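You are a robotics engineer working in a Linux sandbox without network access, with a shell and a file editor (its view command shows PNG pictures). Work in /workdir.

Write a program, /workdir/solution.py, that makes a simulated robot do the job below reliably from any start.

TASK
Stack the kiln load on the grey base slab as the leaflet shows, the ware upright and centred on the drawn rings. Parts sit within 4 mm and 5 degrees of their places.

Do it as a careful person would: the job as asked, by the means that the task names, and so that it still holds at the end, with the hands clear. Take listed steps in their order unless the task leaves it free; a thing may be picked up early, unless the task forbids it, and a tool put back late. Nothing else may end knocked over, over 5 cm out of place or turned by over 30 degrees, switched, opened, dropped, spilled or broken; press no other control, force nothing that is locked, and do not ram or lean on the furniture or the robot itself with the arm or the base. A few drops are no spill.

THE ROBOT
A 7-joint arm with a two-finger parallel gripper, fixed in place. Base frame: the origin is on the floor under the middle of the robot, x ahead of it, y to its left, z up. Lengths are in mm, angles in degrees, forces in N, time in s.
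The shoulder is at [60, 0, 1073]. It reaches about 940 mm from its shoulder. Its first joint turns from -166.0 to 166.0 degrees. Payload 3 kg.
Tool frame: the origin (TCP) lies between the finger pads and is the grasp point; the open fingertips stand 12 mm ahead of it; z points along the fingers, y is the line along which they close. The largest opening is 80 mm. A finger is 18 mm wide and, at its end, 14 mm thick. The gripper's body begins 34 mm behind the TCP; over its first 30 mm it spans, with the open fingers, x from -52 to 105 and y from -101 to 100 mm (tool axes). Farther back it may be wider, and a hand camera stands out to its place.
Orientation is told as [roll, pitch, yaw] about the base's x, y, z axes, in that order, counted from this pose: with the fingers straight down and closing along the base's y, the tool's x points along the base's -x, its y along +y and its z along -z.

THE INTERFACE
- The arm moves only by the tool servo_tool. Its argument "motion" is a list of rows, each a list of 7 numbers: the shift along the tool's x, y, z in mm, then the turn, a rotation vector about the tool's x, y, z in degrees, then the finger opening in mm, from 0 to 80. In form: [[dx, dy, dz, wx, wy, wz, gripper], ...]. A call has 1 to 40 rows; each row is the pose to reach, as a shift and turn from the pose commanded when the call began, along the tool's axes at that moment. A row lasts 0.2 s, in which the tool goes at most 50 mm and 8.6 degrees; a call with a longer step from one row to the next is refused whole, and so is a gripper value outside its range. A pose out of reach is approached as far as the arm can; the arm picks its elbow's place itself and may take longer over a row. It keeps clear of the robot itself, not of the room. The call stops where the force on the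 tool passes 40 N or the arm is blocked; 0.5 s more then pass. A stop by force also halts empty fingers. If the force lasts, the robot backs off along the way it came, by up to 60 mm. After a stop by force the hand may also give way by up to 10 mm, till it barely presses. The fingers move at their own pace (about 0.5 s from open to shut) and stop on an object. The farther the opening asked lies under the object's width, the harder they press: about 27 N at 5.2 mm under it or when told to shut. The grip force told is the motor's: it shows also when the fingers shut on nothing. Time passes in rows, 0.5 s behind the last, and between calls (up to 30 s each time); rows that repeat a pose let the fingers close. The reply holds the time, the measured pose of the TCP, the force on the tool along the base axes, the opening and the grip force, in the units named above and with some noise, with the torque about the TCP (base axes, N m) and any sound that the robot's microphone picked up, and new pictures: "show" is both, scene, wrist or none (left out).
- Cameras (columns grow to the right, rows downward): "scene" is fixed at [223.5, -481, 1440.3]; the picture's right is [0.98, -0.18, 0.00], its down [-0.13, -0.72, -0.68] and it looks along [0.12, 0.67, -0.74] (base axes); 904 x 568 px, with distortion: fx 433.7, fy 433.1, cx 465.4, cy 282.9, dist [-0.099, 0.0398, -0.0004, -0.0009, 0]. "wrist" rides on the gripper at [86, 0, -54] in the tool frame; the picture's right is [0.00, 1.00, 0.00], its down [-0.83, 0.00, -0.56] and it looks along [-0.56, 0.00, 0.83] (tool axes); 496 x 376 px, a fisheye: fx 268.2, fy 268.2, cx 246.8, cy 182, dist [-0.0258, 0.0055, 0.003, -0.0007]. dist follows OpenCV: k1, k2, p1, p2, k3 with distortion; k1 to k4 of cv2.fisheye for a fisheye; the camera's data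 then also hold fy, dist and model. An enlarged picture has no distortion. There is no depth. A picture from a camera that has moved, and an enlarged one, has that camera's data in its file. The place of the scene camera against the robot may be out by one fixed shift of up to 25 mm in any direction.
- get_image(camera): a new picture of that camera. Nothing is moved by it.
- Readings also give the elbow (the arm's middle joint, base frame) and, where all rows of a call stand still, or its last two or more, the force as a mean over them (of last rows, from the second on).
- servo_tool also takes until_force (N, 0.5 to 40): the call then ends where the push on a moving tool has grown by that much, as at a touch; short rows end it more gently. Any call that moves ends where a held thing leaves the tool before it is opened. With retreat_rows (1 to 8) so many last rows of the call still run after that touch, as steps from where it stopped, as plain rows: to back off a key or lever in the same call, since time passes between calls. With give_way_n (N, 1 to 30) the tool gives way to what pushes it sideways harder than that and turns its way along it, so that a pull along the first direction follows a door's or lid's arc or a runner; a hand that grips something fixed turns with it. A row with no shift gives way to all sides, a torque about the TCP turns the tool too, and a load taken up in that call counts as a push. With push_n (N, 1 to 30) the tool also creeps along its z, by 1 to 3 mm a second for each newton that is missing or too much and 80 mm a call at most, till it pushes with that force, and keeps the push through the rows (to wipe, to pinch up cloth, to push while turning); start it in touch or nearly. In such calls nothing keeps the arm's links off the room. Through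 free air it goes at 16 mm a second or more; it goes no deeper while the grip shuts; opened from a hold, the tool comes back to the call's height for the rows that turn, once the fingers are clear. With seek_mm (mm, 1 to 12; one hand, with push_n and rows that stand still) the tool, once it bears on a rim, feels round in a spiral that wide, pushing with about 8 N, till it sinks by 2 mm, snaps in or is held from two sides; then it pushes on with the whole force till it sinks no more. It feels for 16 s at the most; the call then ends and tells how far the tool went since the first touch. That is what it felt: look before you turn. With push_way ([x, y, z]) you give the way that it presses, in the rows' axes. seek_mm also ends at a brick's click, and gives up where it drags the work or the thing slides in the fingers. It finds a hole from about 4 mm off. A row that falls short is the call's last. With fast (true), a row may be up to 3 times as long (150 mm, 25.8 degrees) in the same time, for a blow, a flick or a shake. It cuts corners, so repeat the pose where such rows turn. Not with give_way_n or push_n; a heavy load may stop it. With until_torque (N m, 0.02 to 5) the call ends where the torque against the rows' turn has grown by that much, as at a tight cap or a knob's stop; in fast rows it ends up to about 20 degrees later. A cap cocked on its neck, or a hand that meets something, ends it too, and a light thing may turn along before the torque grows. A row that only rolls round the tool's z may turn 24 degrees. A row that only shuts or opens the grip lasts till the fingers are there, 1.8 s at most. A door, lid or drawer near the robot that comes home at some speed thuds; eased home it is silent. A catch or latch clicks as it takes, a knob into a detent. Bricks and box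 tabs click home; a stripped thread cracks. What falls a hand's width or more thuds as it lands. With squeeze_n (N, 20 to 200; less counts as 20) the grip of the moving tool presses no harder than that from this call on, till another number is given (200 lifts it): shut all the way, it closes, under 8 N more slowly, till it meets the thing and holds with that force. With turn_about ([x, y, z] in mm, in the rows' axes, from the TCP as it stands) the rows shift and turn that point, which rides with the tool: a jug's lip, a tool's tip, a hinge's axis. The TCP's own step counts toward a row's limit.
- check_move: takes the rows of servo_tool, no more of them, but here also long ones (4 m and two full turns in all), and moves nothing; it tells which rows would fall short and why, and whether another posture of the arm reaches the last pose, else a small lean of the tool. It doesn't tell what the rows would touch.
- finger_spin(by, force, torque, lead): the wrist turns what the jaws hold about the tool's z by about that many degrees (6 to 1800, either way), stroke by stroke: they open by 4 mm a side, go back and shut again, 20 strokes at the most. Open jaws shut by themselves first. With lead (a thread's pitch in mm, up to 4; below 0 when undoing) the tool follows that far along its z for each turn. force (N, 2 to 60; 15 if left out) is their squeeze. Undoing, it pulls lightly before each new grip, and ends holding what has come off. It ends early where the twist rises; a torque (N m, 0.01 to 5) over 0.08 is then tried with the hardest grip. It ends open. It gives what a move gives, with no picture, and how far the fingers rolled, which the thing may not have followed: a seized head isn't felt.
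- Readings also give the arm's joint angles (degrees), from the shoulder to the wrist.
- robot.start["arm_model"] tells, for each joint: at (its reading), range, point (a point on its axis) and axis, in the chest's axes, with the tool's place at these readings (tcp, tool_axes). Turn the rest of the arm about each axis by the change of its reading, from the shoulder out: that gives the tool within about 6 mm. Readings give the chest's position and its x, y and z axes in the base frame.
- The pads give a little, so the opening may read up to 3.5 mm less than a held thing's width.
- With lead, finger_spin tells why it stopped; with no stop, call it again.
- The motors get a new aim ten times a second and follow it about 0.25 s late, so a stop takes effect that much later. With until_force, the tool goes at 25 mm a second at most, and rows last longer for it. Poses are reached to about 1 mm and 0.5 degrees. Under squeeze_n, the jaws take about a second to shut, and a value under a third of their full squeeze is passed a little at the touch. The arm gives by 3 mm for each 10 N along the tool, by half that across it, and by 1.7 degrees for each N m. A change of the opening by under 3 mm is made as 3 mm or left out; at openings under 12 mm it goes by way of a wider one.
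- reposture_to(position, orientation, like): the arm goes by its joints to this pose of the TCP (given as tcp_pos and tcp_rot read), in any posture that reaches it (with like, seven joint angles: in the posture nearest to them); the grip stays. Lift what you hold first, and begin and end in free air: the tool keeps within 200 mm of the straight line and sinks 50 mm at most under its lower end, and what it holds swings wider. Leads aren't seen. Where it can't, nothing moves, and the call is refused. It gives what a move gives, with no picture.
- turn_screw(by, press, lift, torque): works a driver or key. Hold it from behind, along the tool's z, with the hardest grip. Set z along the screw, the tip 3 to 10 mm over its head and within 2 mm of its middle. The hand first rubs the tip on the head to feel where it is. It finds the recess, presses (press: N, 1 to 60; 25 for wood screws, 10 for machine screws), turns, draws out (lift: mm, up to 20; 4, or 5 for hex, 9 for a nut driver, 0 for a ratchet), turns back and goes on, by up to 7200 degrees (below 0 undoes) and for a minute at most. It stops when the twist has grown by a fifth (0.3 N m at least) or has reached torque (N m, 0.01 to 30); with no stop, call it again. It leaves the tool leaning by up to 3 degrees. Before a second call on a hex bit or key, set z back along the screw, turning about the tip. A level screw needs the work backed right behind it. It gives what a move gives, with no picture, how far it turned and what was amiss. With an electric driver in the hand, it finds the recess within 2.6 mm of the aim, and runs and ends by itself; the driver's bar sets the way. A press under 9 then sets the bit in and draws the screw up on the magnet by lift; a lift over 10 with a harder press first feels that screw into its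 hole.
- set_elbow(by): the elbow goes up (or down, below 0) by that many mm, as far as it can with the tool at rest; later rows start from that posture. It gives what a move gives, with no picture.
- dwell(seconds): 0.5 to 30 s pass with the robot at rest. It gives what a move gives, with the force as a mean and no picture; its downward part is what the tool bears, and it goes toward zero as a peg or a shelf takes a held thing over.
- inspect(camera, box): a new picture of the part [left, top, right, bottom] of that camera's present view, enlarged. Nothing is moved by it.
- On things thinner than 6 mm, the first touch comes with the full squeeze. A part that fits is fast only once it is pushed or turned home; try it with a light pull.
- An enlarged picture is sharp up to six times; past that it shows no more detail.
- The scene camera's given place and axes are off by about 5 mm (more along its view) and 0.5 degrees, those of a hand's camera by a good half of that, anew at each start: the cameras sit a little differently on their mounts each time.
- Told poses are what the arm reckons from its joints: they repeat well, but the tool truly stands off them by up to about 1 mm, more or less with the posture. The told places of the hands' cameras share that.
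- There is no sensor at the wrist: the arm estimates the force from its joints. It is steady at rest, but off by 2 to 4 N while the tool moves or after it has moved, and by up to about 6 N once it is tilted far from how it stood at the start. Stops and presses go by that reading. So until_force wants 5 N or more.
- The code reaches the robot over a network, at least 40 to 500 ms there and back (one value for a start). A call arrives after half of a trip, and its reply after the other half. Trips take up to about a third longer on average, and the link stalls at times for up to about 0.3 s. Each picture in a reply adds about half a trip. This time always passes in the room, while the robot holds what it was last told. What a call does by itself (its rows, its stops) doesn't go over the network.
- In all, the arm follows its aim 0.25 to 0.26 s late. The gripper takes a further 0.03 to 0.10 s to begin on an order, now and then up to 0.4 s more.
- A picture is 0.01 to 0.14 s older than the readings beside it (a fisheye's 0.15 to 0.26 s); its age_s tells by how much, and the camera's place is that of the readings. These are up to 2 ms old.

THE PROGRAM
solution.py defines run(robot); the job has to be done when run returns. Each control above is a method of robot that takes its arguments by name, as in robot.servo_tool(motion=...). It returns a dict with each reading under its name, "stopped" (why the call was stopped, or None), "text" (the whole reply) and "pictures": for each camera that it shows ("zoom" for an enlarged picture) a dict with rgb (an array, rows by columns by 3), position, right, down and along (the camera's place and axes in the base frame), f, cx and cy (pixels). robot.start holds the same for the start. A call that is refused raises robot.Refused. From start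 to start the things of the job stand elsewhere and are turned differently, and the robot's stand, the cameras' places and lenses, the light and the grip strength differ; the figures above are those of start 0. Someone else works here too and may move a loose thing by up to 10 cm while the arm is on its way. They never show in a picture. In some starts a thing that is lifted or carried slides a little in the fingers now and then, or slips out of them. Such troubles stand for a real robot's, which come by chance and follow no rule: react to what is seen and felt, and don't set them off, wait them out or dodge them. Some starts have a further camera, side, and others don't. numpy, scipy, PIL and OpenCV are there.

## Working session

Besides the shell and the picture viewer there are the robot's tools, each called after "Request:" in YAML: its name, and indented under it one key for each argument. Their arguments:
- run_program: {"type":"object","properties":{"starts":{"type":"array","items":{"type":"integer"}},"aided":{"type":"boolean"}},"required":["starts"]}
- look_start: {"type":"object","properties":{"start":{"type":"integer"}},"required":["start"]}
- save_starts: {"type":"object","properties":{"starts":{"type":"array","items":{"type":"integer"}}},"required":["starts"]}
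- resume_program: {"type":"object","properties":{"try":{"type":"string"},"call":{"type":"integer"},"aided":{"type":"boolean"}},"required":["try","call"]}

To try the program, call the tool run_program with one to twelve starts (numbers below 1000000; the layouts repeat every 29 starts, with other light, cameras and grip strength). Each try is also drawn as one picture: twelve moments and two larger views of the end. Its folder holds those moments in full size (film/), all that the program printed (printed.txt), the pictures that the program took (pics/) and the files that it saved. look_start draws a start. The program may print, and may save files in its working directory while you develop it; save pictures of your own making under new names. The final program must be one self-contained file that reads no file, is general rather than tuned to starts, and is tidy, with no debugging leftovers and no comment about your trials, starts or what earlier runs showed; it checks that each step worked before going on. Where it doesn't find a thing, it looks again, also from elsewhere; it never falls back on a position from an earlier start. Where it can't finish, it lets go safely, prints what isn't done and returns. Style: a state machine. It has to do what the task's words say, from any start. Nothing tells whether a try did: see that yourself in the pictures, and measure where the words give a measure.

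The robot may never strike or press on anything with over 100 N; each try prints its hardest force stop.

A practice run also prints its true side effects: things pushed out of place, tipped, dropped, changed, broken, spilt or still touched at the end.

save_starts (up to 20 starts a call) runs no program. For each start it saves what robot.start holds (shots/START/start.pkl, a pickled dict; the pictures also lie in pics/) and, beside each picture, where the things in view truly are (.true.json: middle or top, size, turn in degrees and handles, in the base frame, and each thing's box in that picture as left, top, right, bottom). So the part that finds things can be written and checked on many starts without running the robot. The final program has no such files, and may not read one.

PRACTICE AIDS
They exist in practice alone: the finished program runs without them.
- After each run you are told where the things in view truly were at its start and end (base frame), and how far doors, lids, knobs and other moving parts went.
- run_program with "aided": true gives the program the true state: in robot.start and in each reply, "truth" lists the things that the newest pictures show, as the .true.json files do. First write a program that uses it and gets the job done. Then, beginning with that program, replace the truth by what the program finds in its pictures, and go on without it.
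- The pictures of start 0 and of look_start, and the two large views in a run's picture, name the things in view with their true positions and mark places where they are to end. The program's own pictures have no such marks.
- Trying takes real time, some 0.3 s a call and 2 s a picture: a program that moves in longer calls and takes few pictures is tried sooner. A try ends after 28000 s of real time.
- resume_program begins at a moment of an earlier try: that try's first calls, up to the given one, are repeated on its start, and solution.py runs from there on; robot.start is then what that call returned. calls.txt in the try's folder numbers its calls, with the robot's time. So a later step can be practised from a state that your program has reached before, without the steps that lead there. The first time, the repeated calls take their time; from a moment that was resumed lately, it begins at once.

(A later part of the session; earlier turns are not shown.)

View /workdir/dev/m0.jpg

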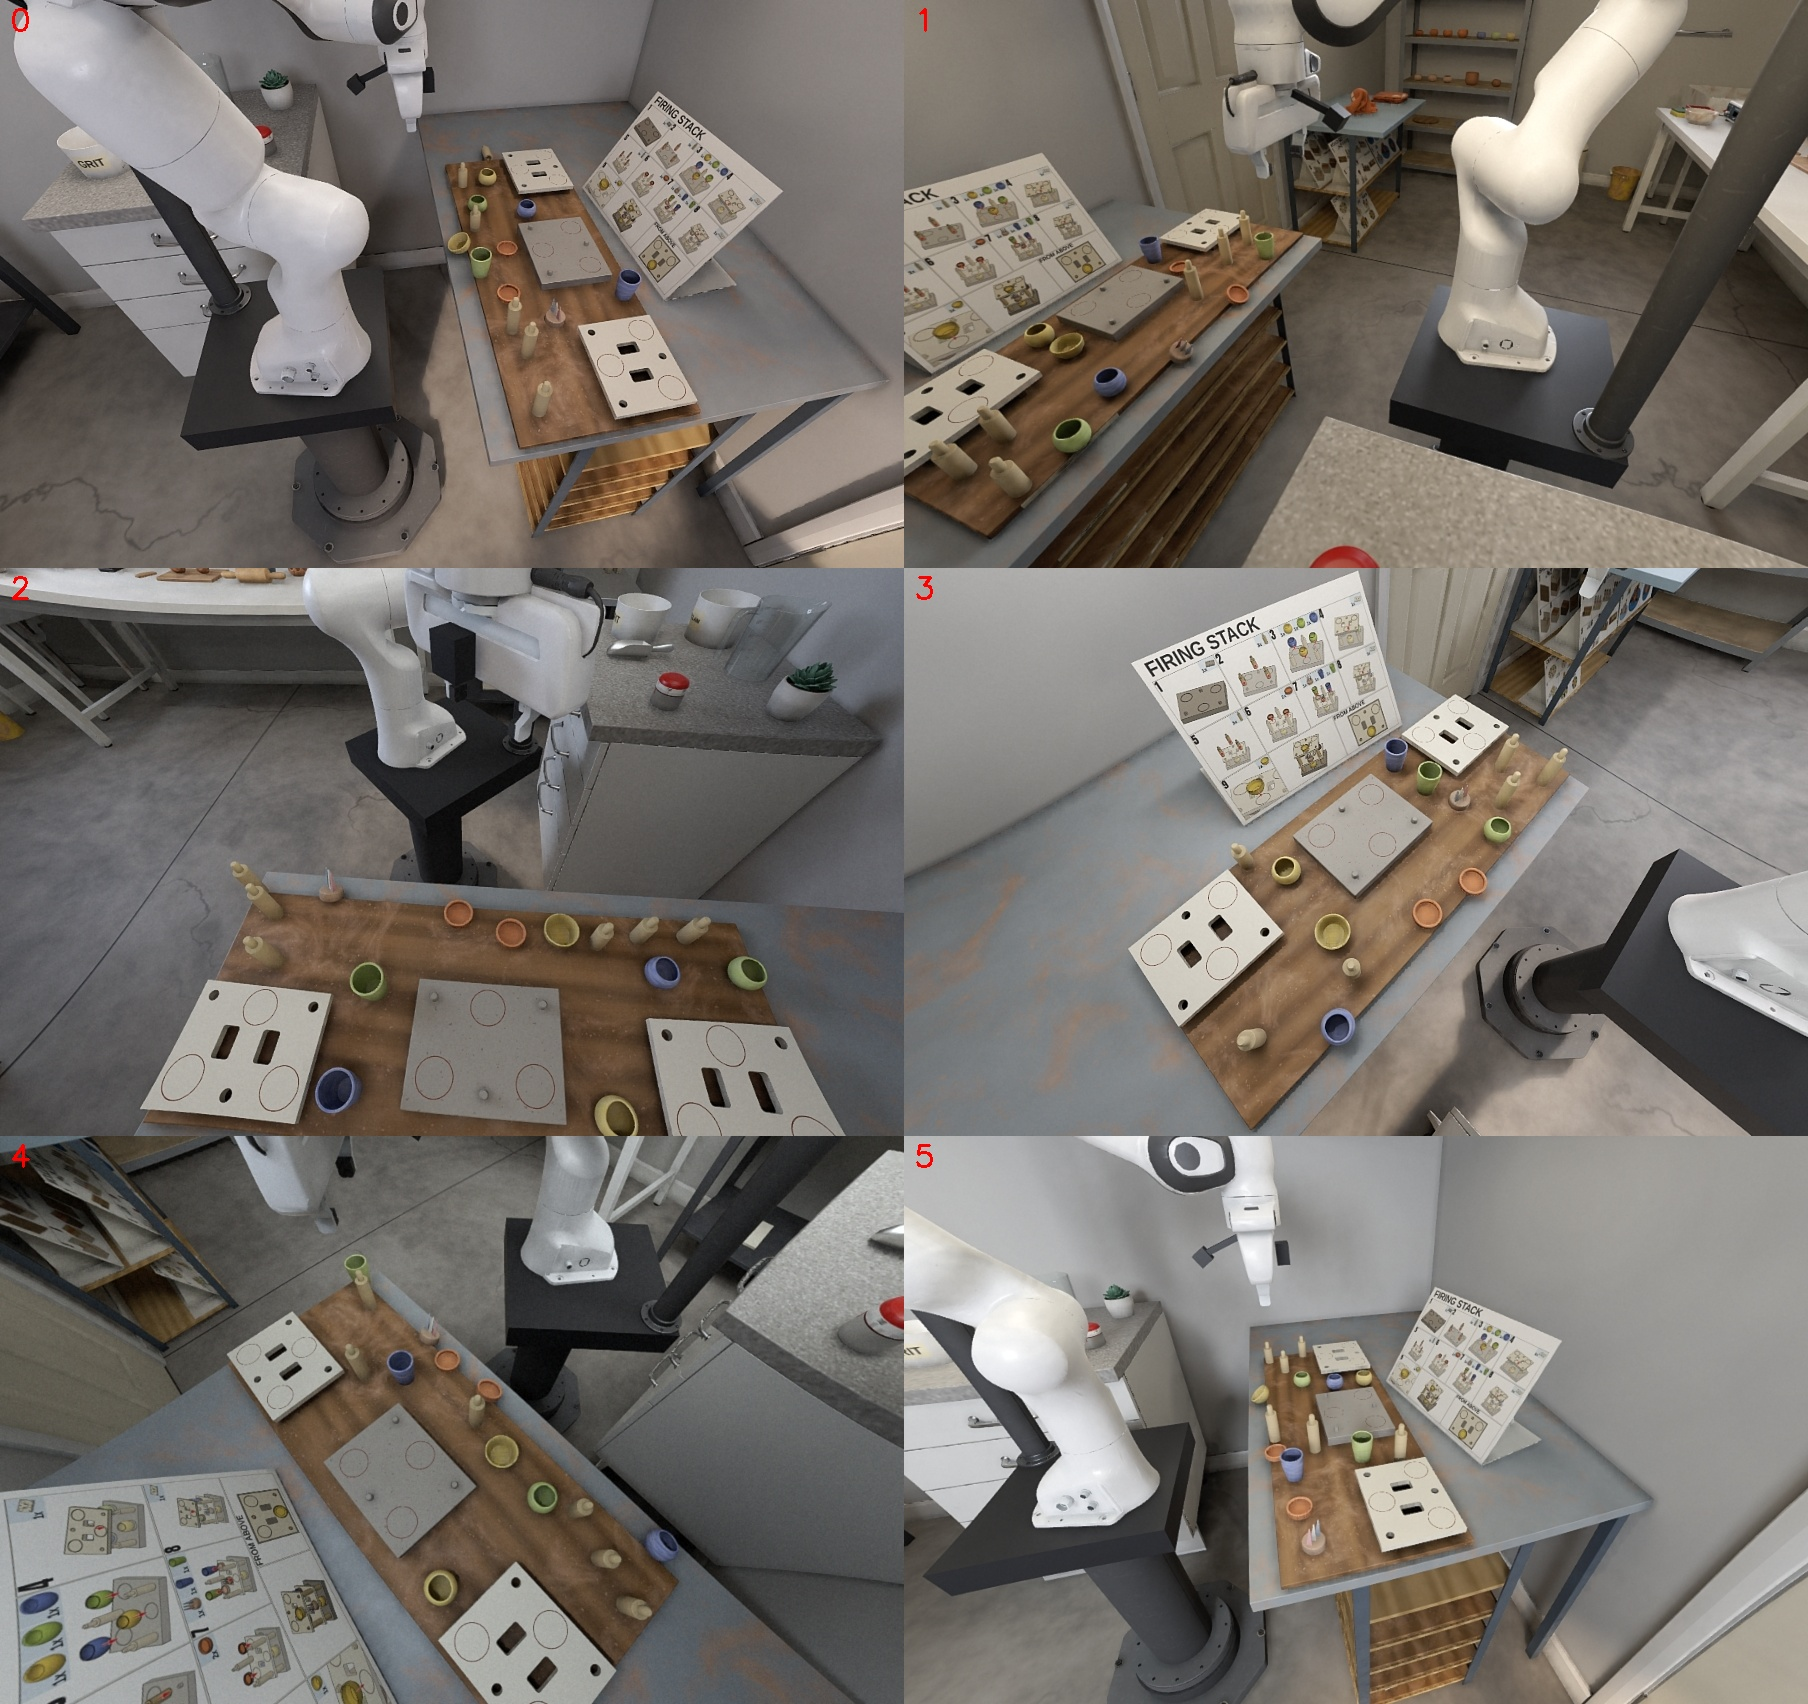

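View /workdir/runs/003_start0/pics/001_zoom.png

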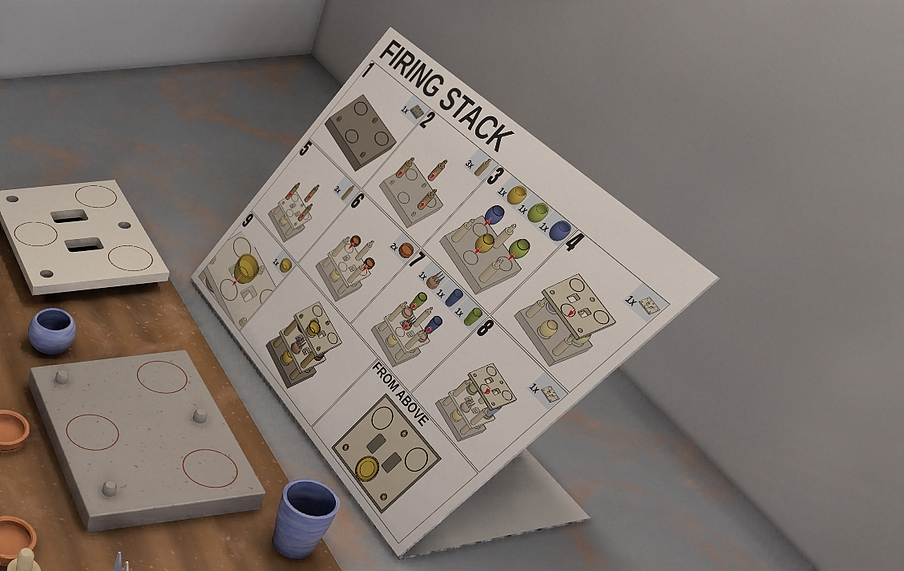

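View /workdir/runs/003_start0/pics/003_zoom.png

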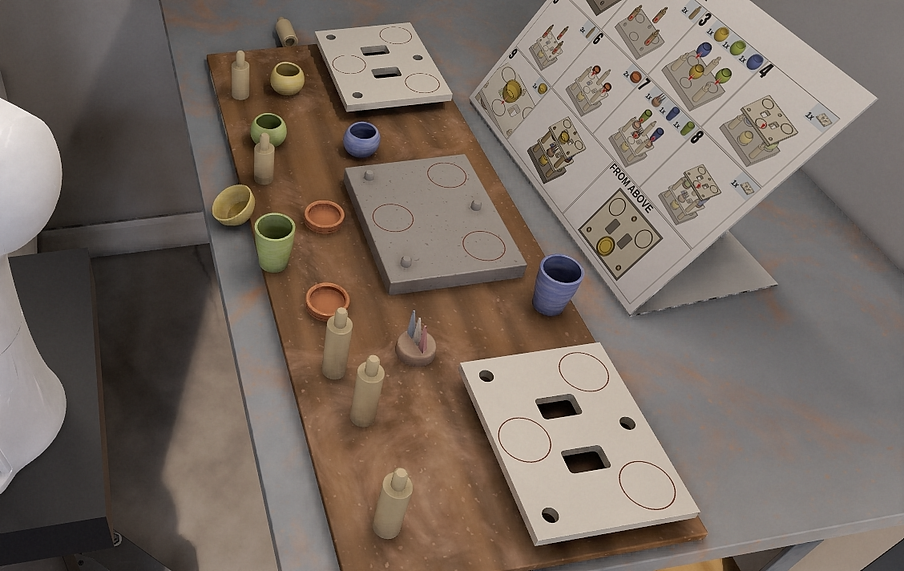

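View /workdir/runs/003_start0/pics/004_zoom.png

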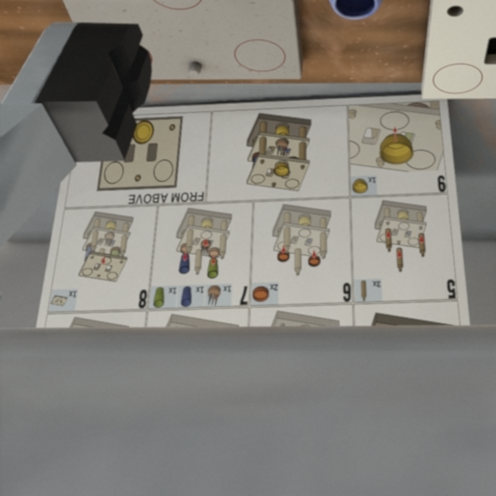

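View /workdir/dev/m6.jpg

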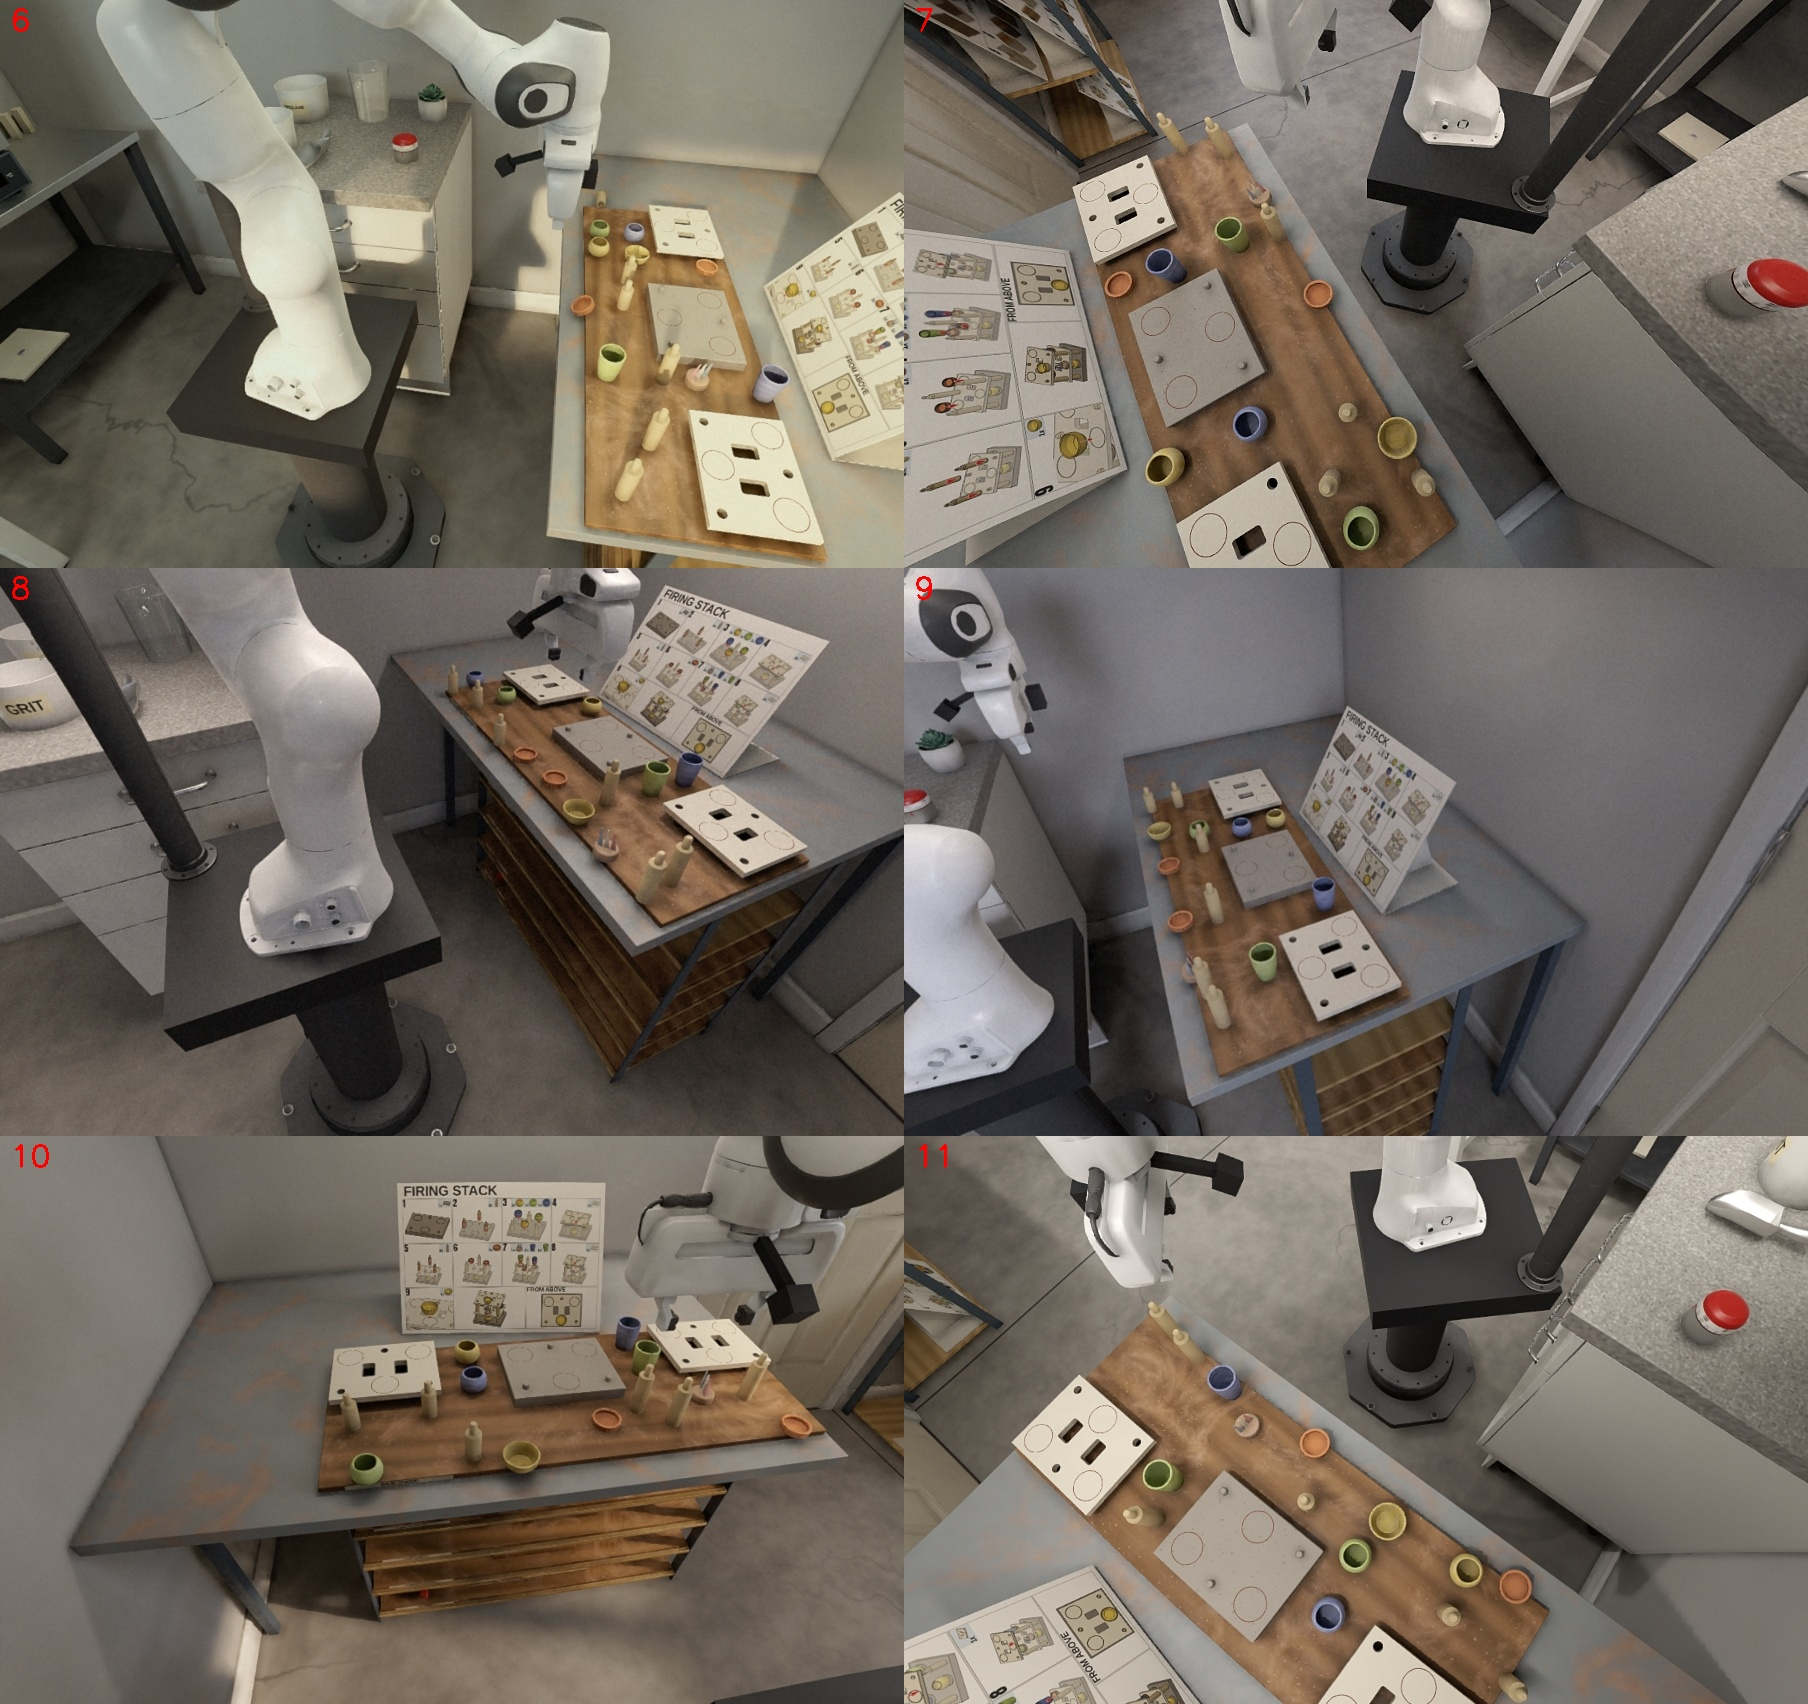

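View /workdir/dev/m12.jpg

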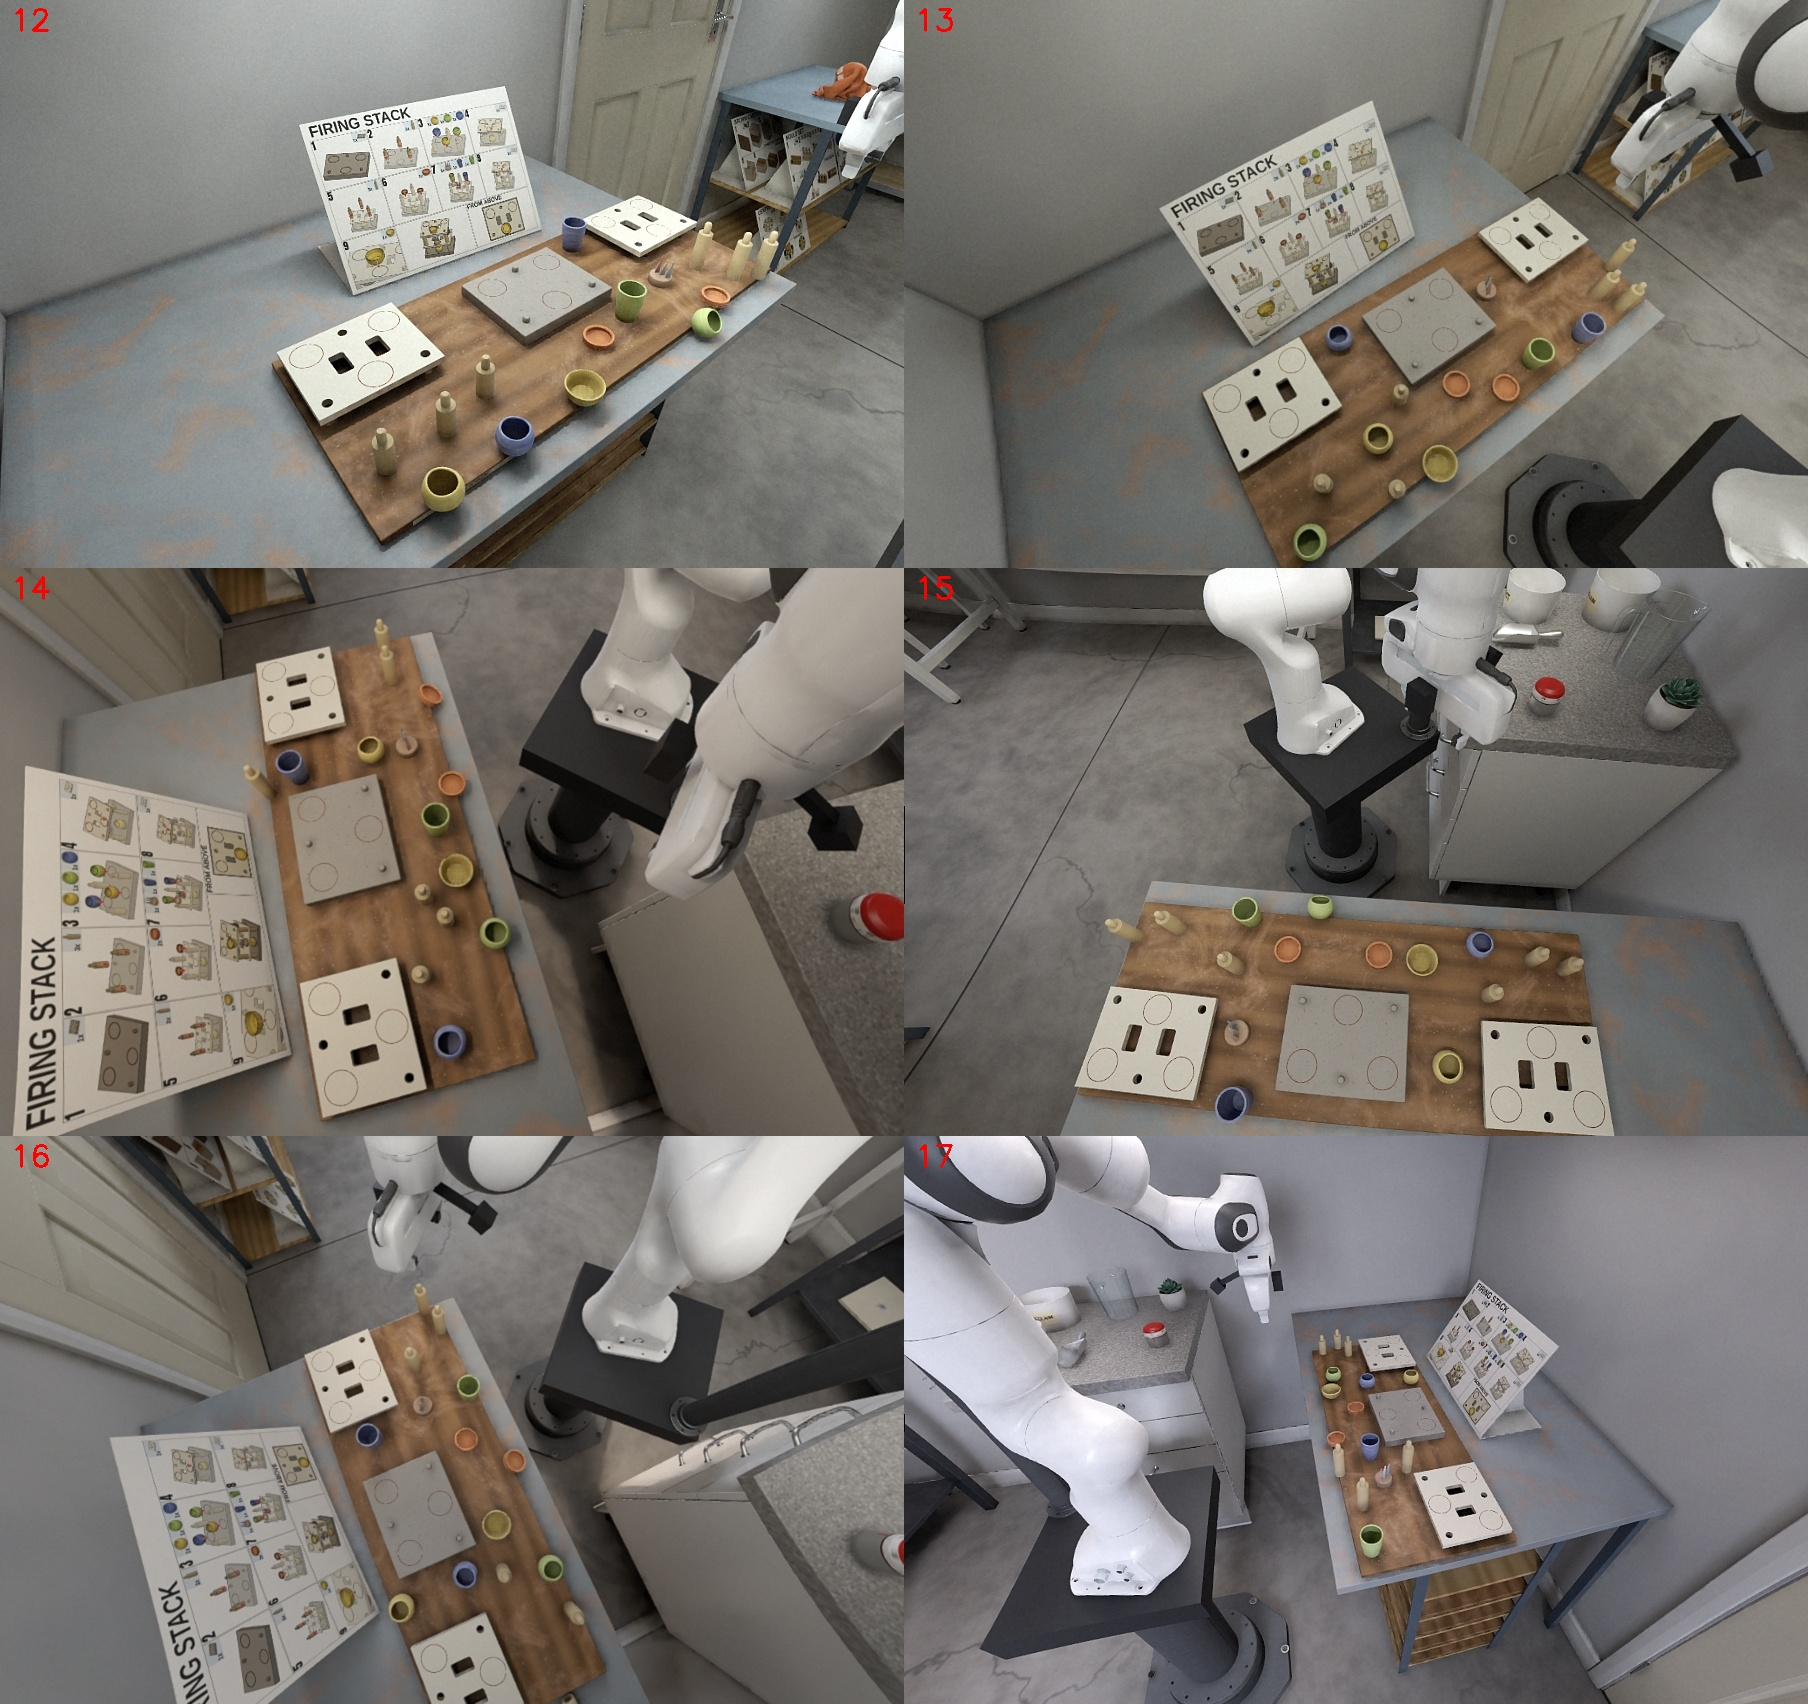

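View /workdir/dev/m18.jpg

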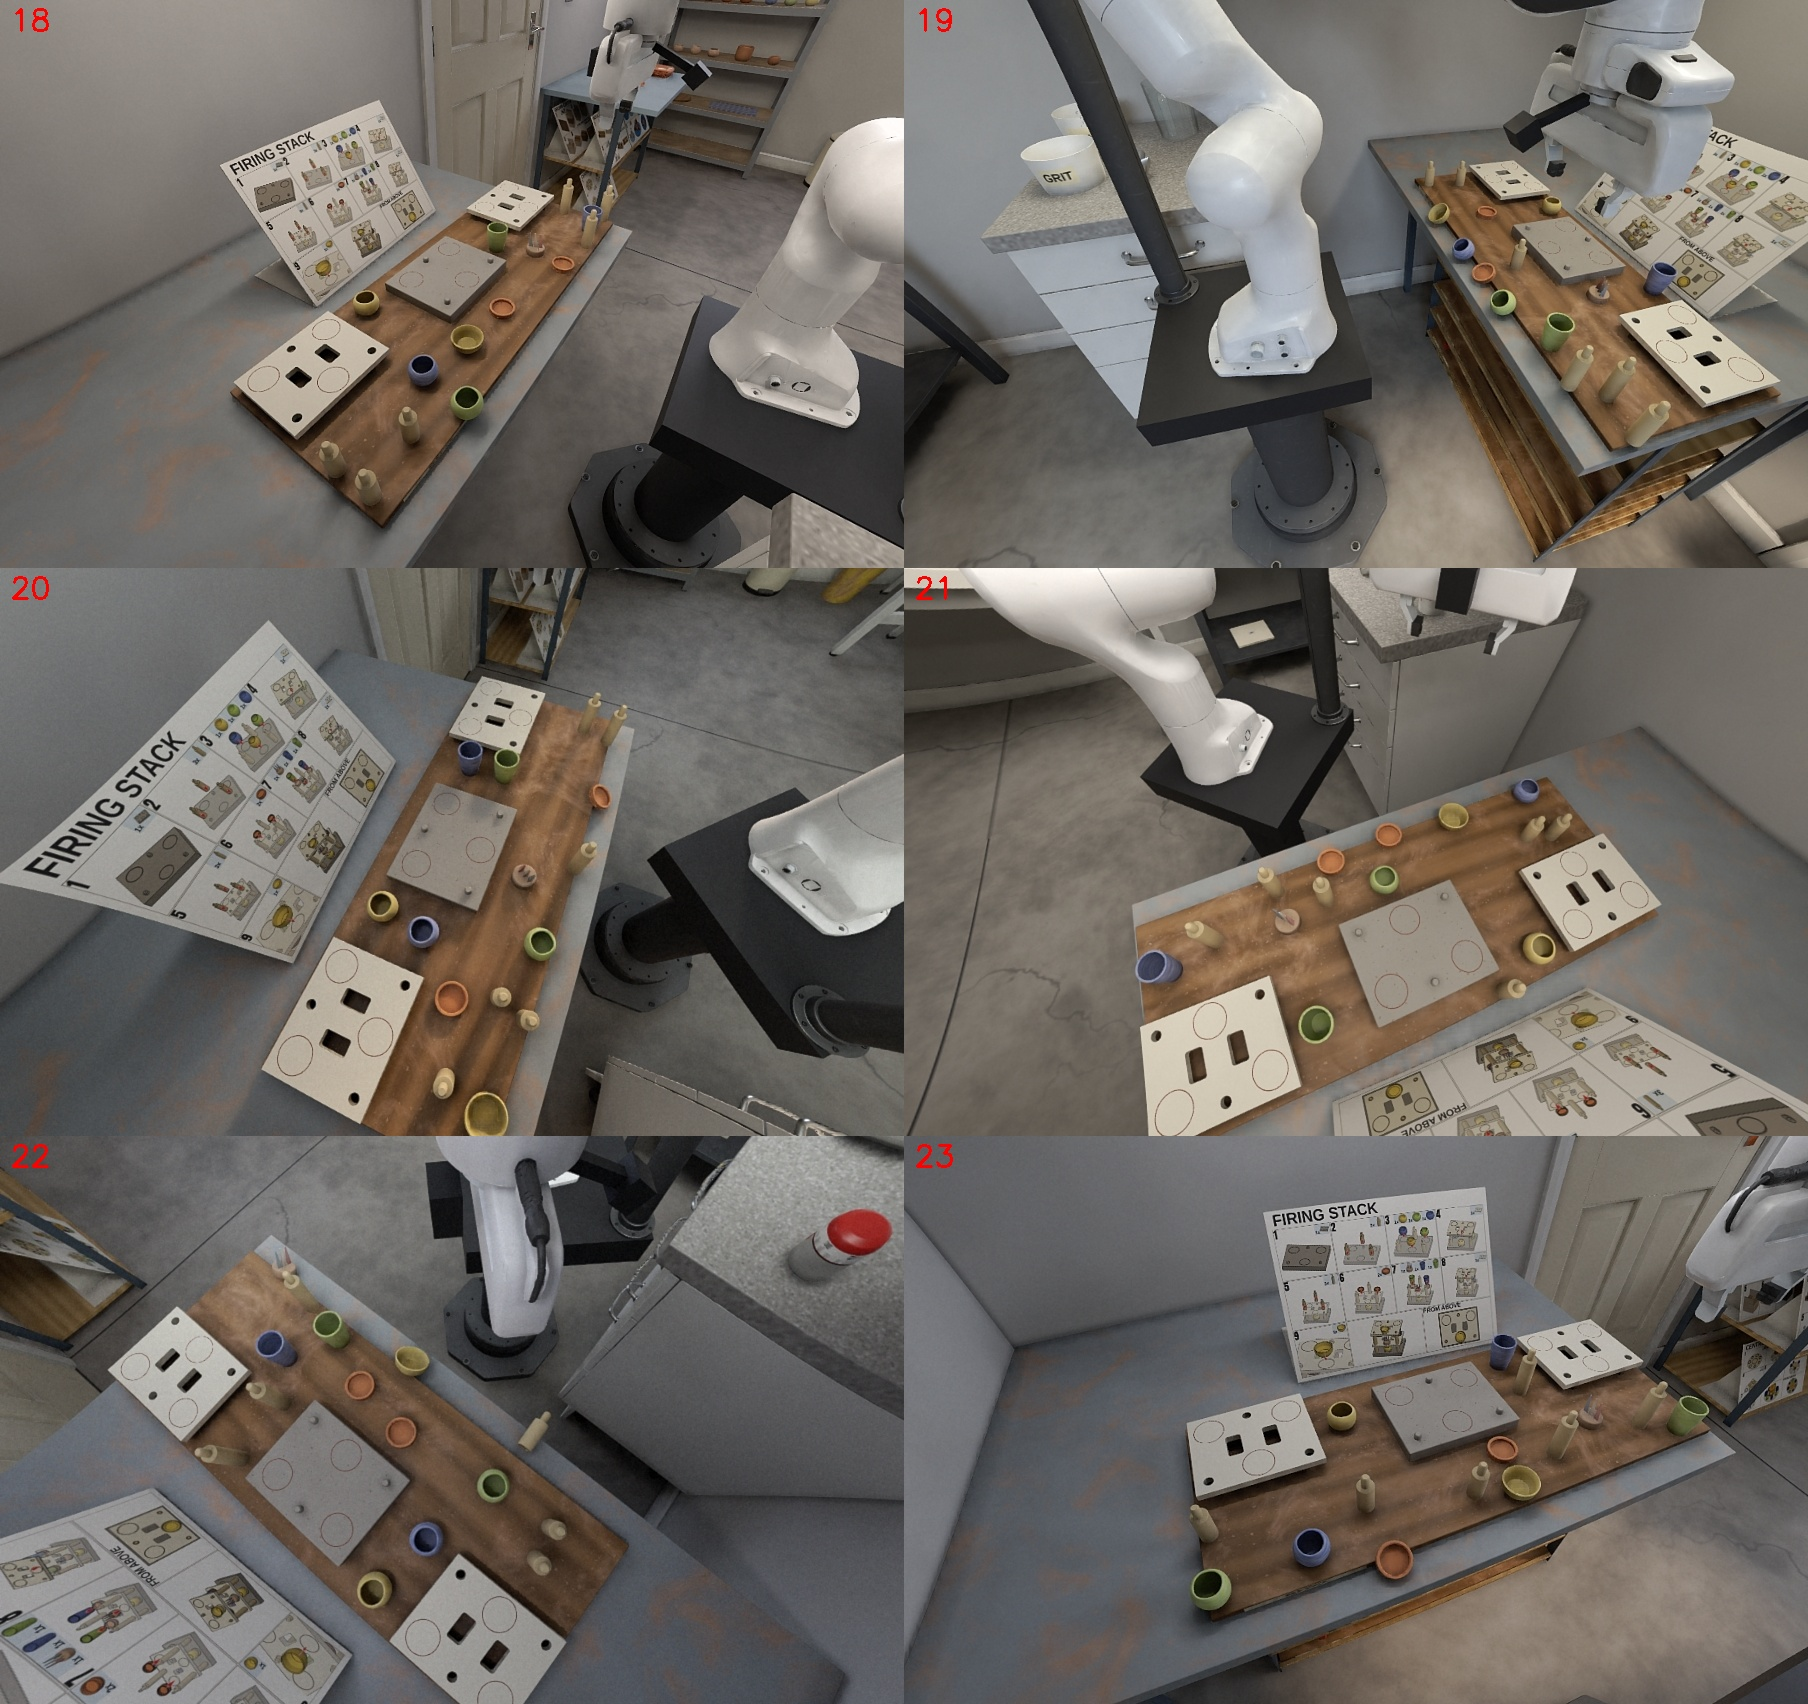

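View /workdir/dev/m24.jpg

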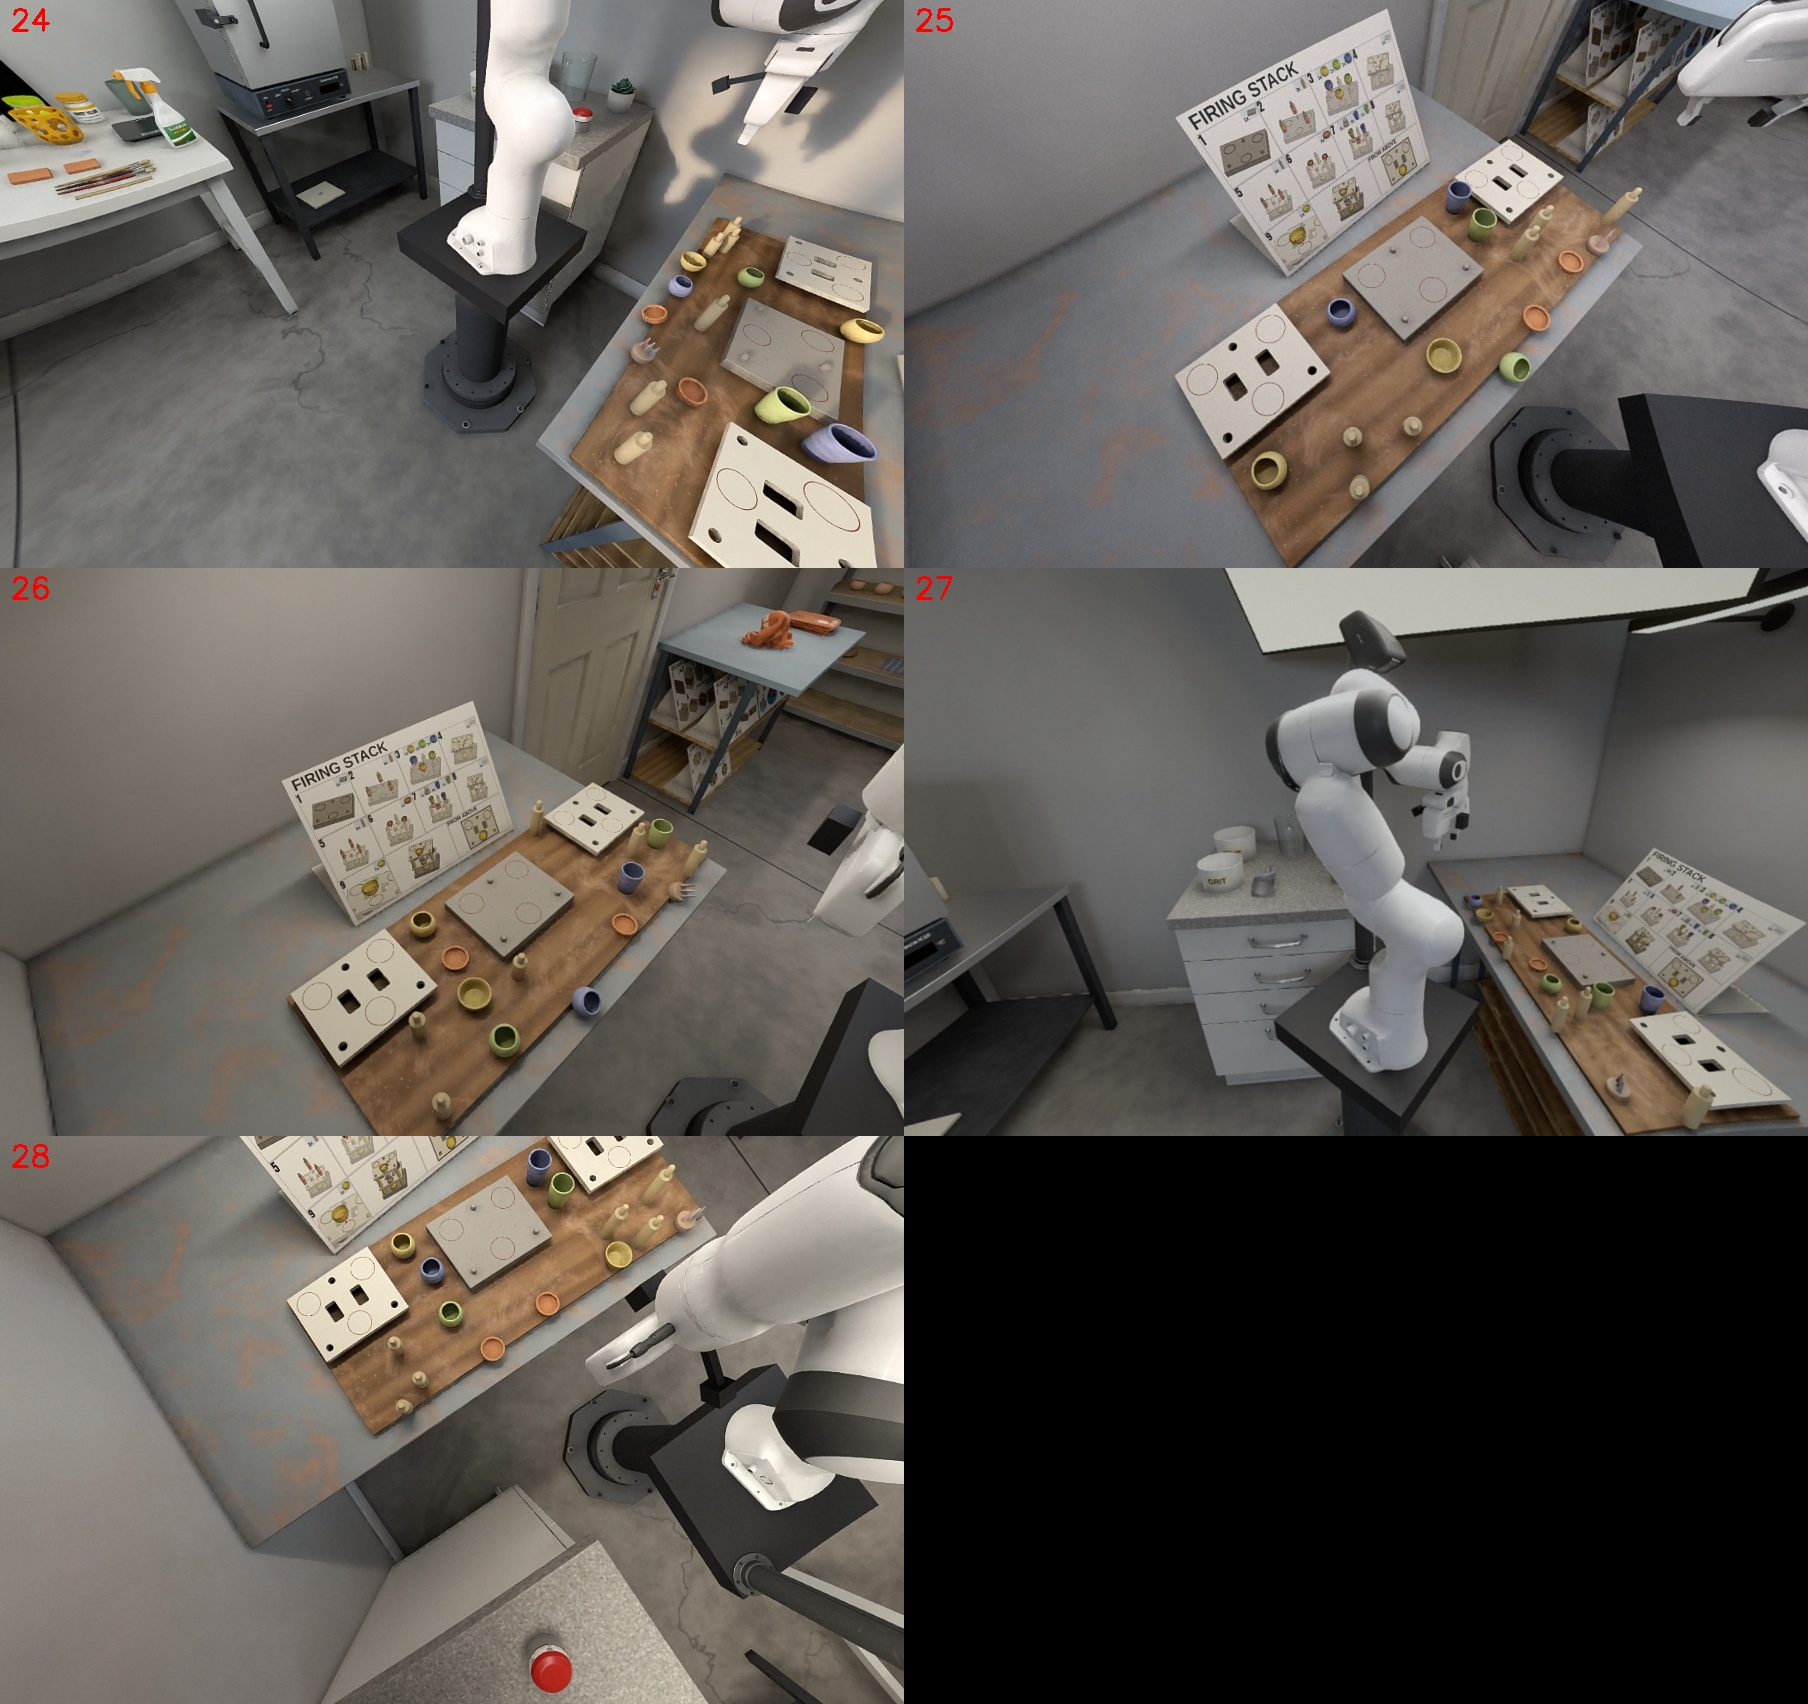

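```bash
cd /workdir; cat > solution.py <<'E'
import numpy as np
def run(robot):
    for b in ([360,65,500,155],[455,55,595,145],[375,125,515,215],[465,110,605,200],[385,170,525,260],[470,160,610,250],[455,215,625,330],[275,250,435,370]):
        r=robot.inspect(camera='scene',box=b)
E
python3 - <<'E'
import json
for i in range(29):
    th=json.load(open(f'/workdir/shots/{i}/pics/000_scene.true.json'))['things']
    th2=json.load(open(f'/workdir/shots/{i}/pics/000_wrist.true.json'))['things']
    names={t['name'] for t in th+th2}
    print(i,len(th2),[(t['name'][:14],t['centre'],t['size'],t['yaw'],t['tilt'],t['foot_top_z']) for t in th if t['tilt']>1], [t for t in th2 if t['name'] not in {'short kiln prop','tall kiln prop','slotted kiln shelf','unfired pinch pot','drip saucer','unfired beaker','cone pack'}][:2])
E
```

```text
0 16 [('short kiln pro', [491.0, 643.0, 742.0], [25.0, 25.0, 70.0], -179.0, 90, [725.0, 760.0])] []
1 16 [('drip saucer', [556.0, 71.0, 747.0], [48.0, 48.0, 13.0], -96.0, 32, [727.0, 767.0]), ('cone pack', [543.0, 255.0, 761.0], [42.0, 42.0, 50.0], -177.0, 27, [729.0, 793.0])] []
2 16 [('cone pack', [384.0, 245.0, 762.0], [42.0, 42.0, 50.0], -85.0, 34, [724.0, 799.0])] []
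3 16 [] []
4 16 [('unfired pinch ', [-70.0, 627.0, 752.0], [47.0, 48.0, 35.0], 163.0, 32, [720.0, 784.0]), ('drip saucer', [201.0, 364.0, 745.0], [48.0, 48.0, 13.0], -136.0, 23, [729.0, 760.0]), ('cone pack', [316.0, 241.0, 761.0], [42.0, 42.0, 50.0], -41.0, 28, [729.0, 794.0])] []
5 16 [] []
6 16 [('short kiln pro', [559.0, 699.0, 742.0], [25.0, 25.0, 70.0], -3.0, 90, [728.0, 757.0]), ('drip saucer', [505.0, 254.0, 747.0], [48.0, 48.0, 13.0], 50.0, 30, [724.0, 769.0])] []
7 16 [] []
8 16 [] []
9 16 [] []
10 16 [] []
11 16 [] []
12 16 [('unfired pinch ', [496.0, -30.0, 752.0], [48.0, 48.0, 35.0], 12.0, 45, [721.0, 784.0])] []
13 16 [] []
14 16 [('drip saucer', [372.0, 201.0, 747.0], [48.0, 48.0, 13.0], -29.0, 31, [726.0, 768.0])] []
15 16 [('unfired pinch ', [308.0, 393.0, 752.0], [48.0, 48.0, 35.0], -126.0, 44, [721.0, 784.0])] []
16 16 [('short kiln pro', [-102.0, 806.0, 742.0], [25.0, 25.0, 70.0], -131.0, 90, [728.0, 757.0]), ('drip saucer', [167.0, 399.0, 745.0], [48.0, 48.0, 13.0], 121.0, 24, [727.0, 763.0])] []
17 16 [] []
18 16 [] []
19 16 [('unfired pinch ', [443.0, 135.0, 752.0], [47.0, 48.0, 35.0], -119.0, 33, [719.0, 784.0]), ('unfired pinch ', [444.0, -40.0, 752.0], [48.0, 48.0, 35.0], -24.0, 37, [720.0, 785.0]), ('drip saucer', [453.0, 55.0, 746.0], [48.0, 48.0, 13.0], -40.0, 27, [725.0, 767.0])] []
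20 16 [('drip saucer', [298.0, 271.0, 745.0], [48.0, 48.0, 13.0], -141.0, 26, [728.0, 763.0])] []
21 16 [] []
22 16 [('short kiln pro', [89.0, 557.0, 742.0], [25.0, 25.0, 70.0], -42.0, 90, [728.0, 757.0]), ('cone pack', [492.0, 207.0, 761.0], [42.0, 42.0, 50.0], 55.0, 30, [728.0, 795.0])] []
23 16 [('drip saucer', [452.0, 365.0, 745.0], [48.0, 48.0, 13.0], -9.0, 25, [728.0, 763.0])] []
24 16 [('drip saucer', [401.0, 61.0, 745.0], [48.0, 48.0, 13.0], -80.0, 25, [727.0, 763.0])] []
25 16 [('unfired pinch ', [191.0, 435.0, 752.0], [48.0, 48.0, 35.0], -112.0, 31, [721.0, 783.0])] []
26 16 [('unfired pinch ', [493.0, 285.0, 752.0], [47.0, 48.0, 35.0], -71.0, 35, [720.0, 784.0]), ('cone pack', [495.0, -42.0, 762.0], [42.0, 42.0, 50.0], 131.0, 34, [725.0, 799.0])] []
27 16 [] []
28 16 [] []
```

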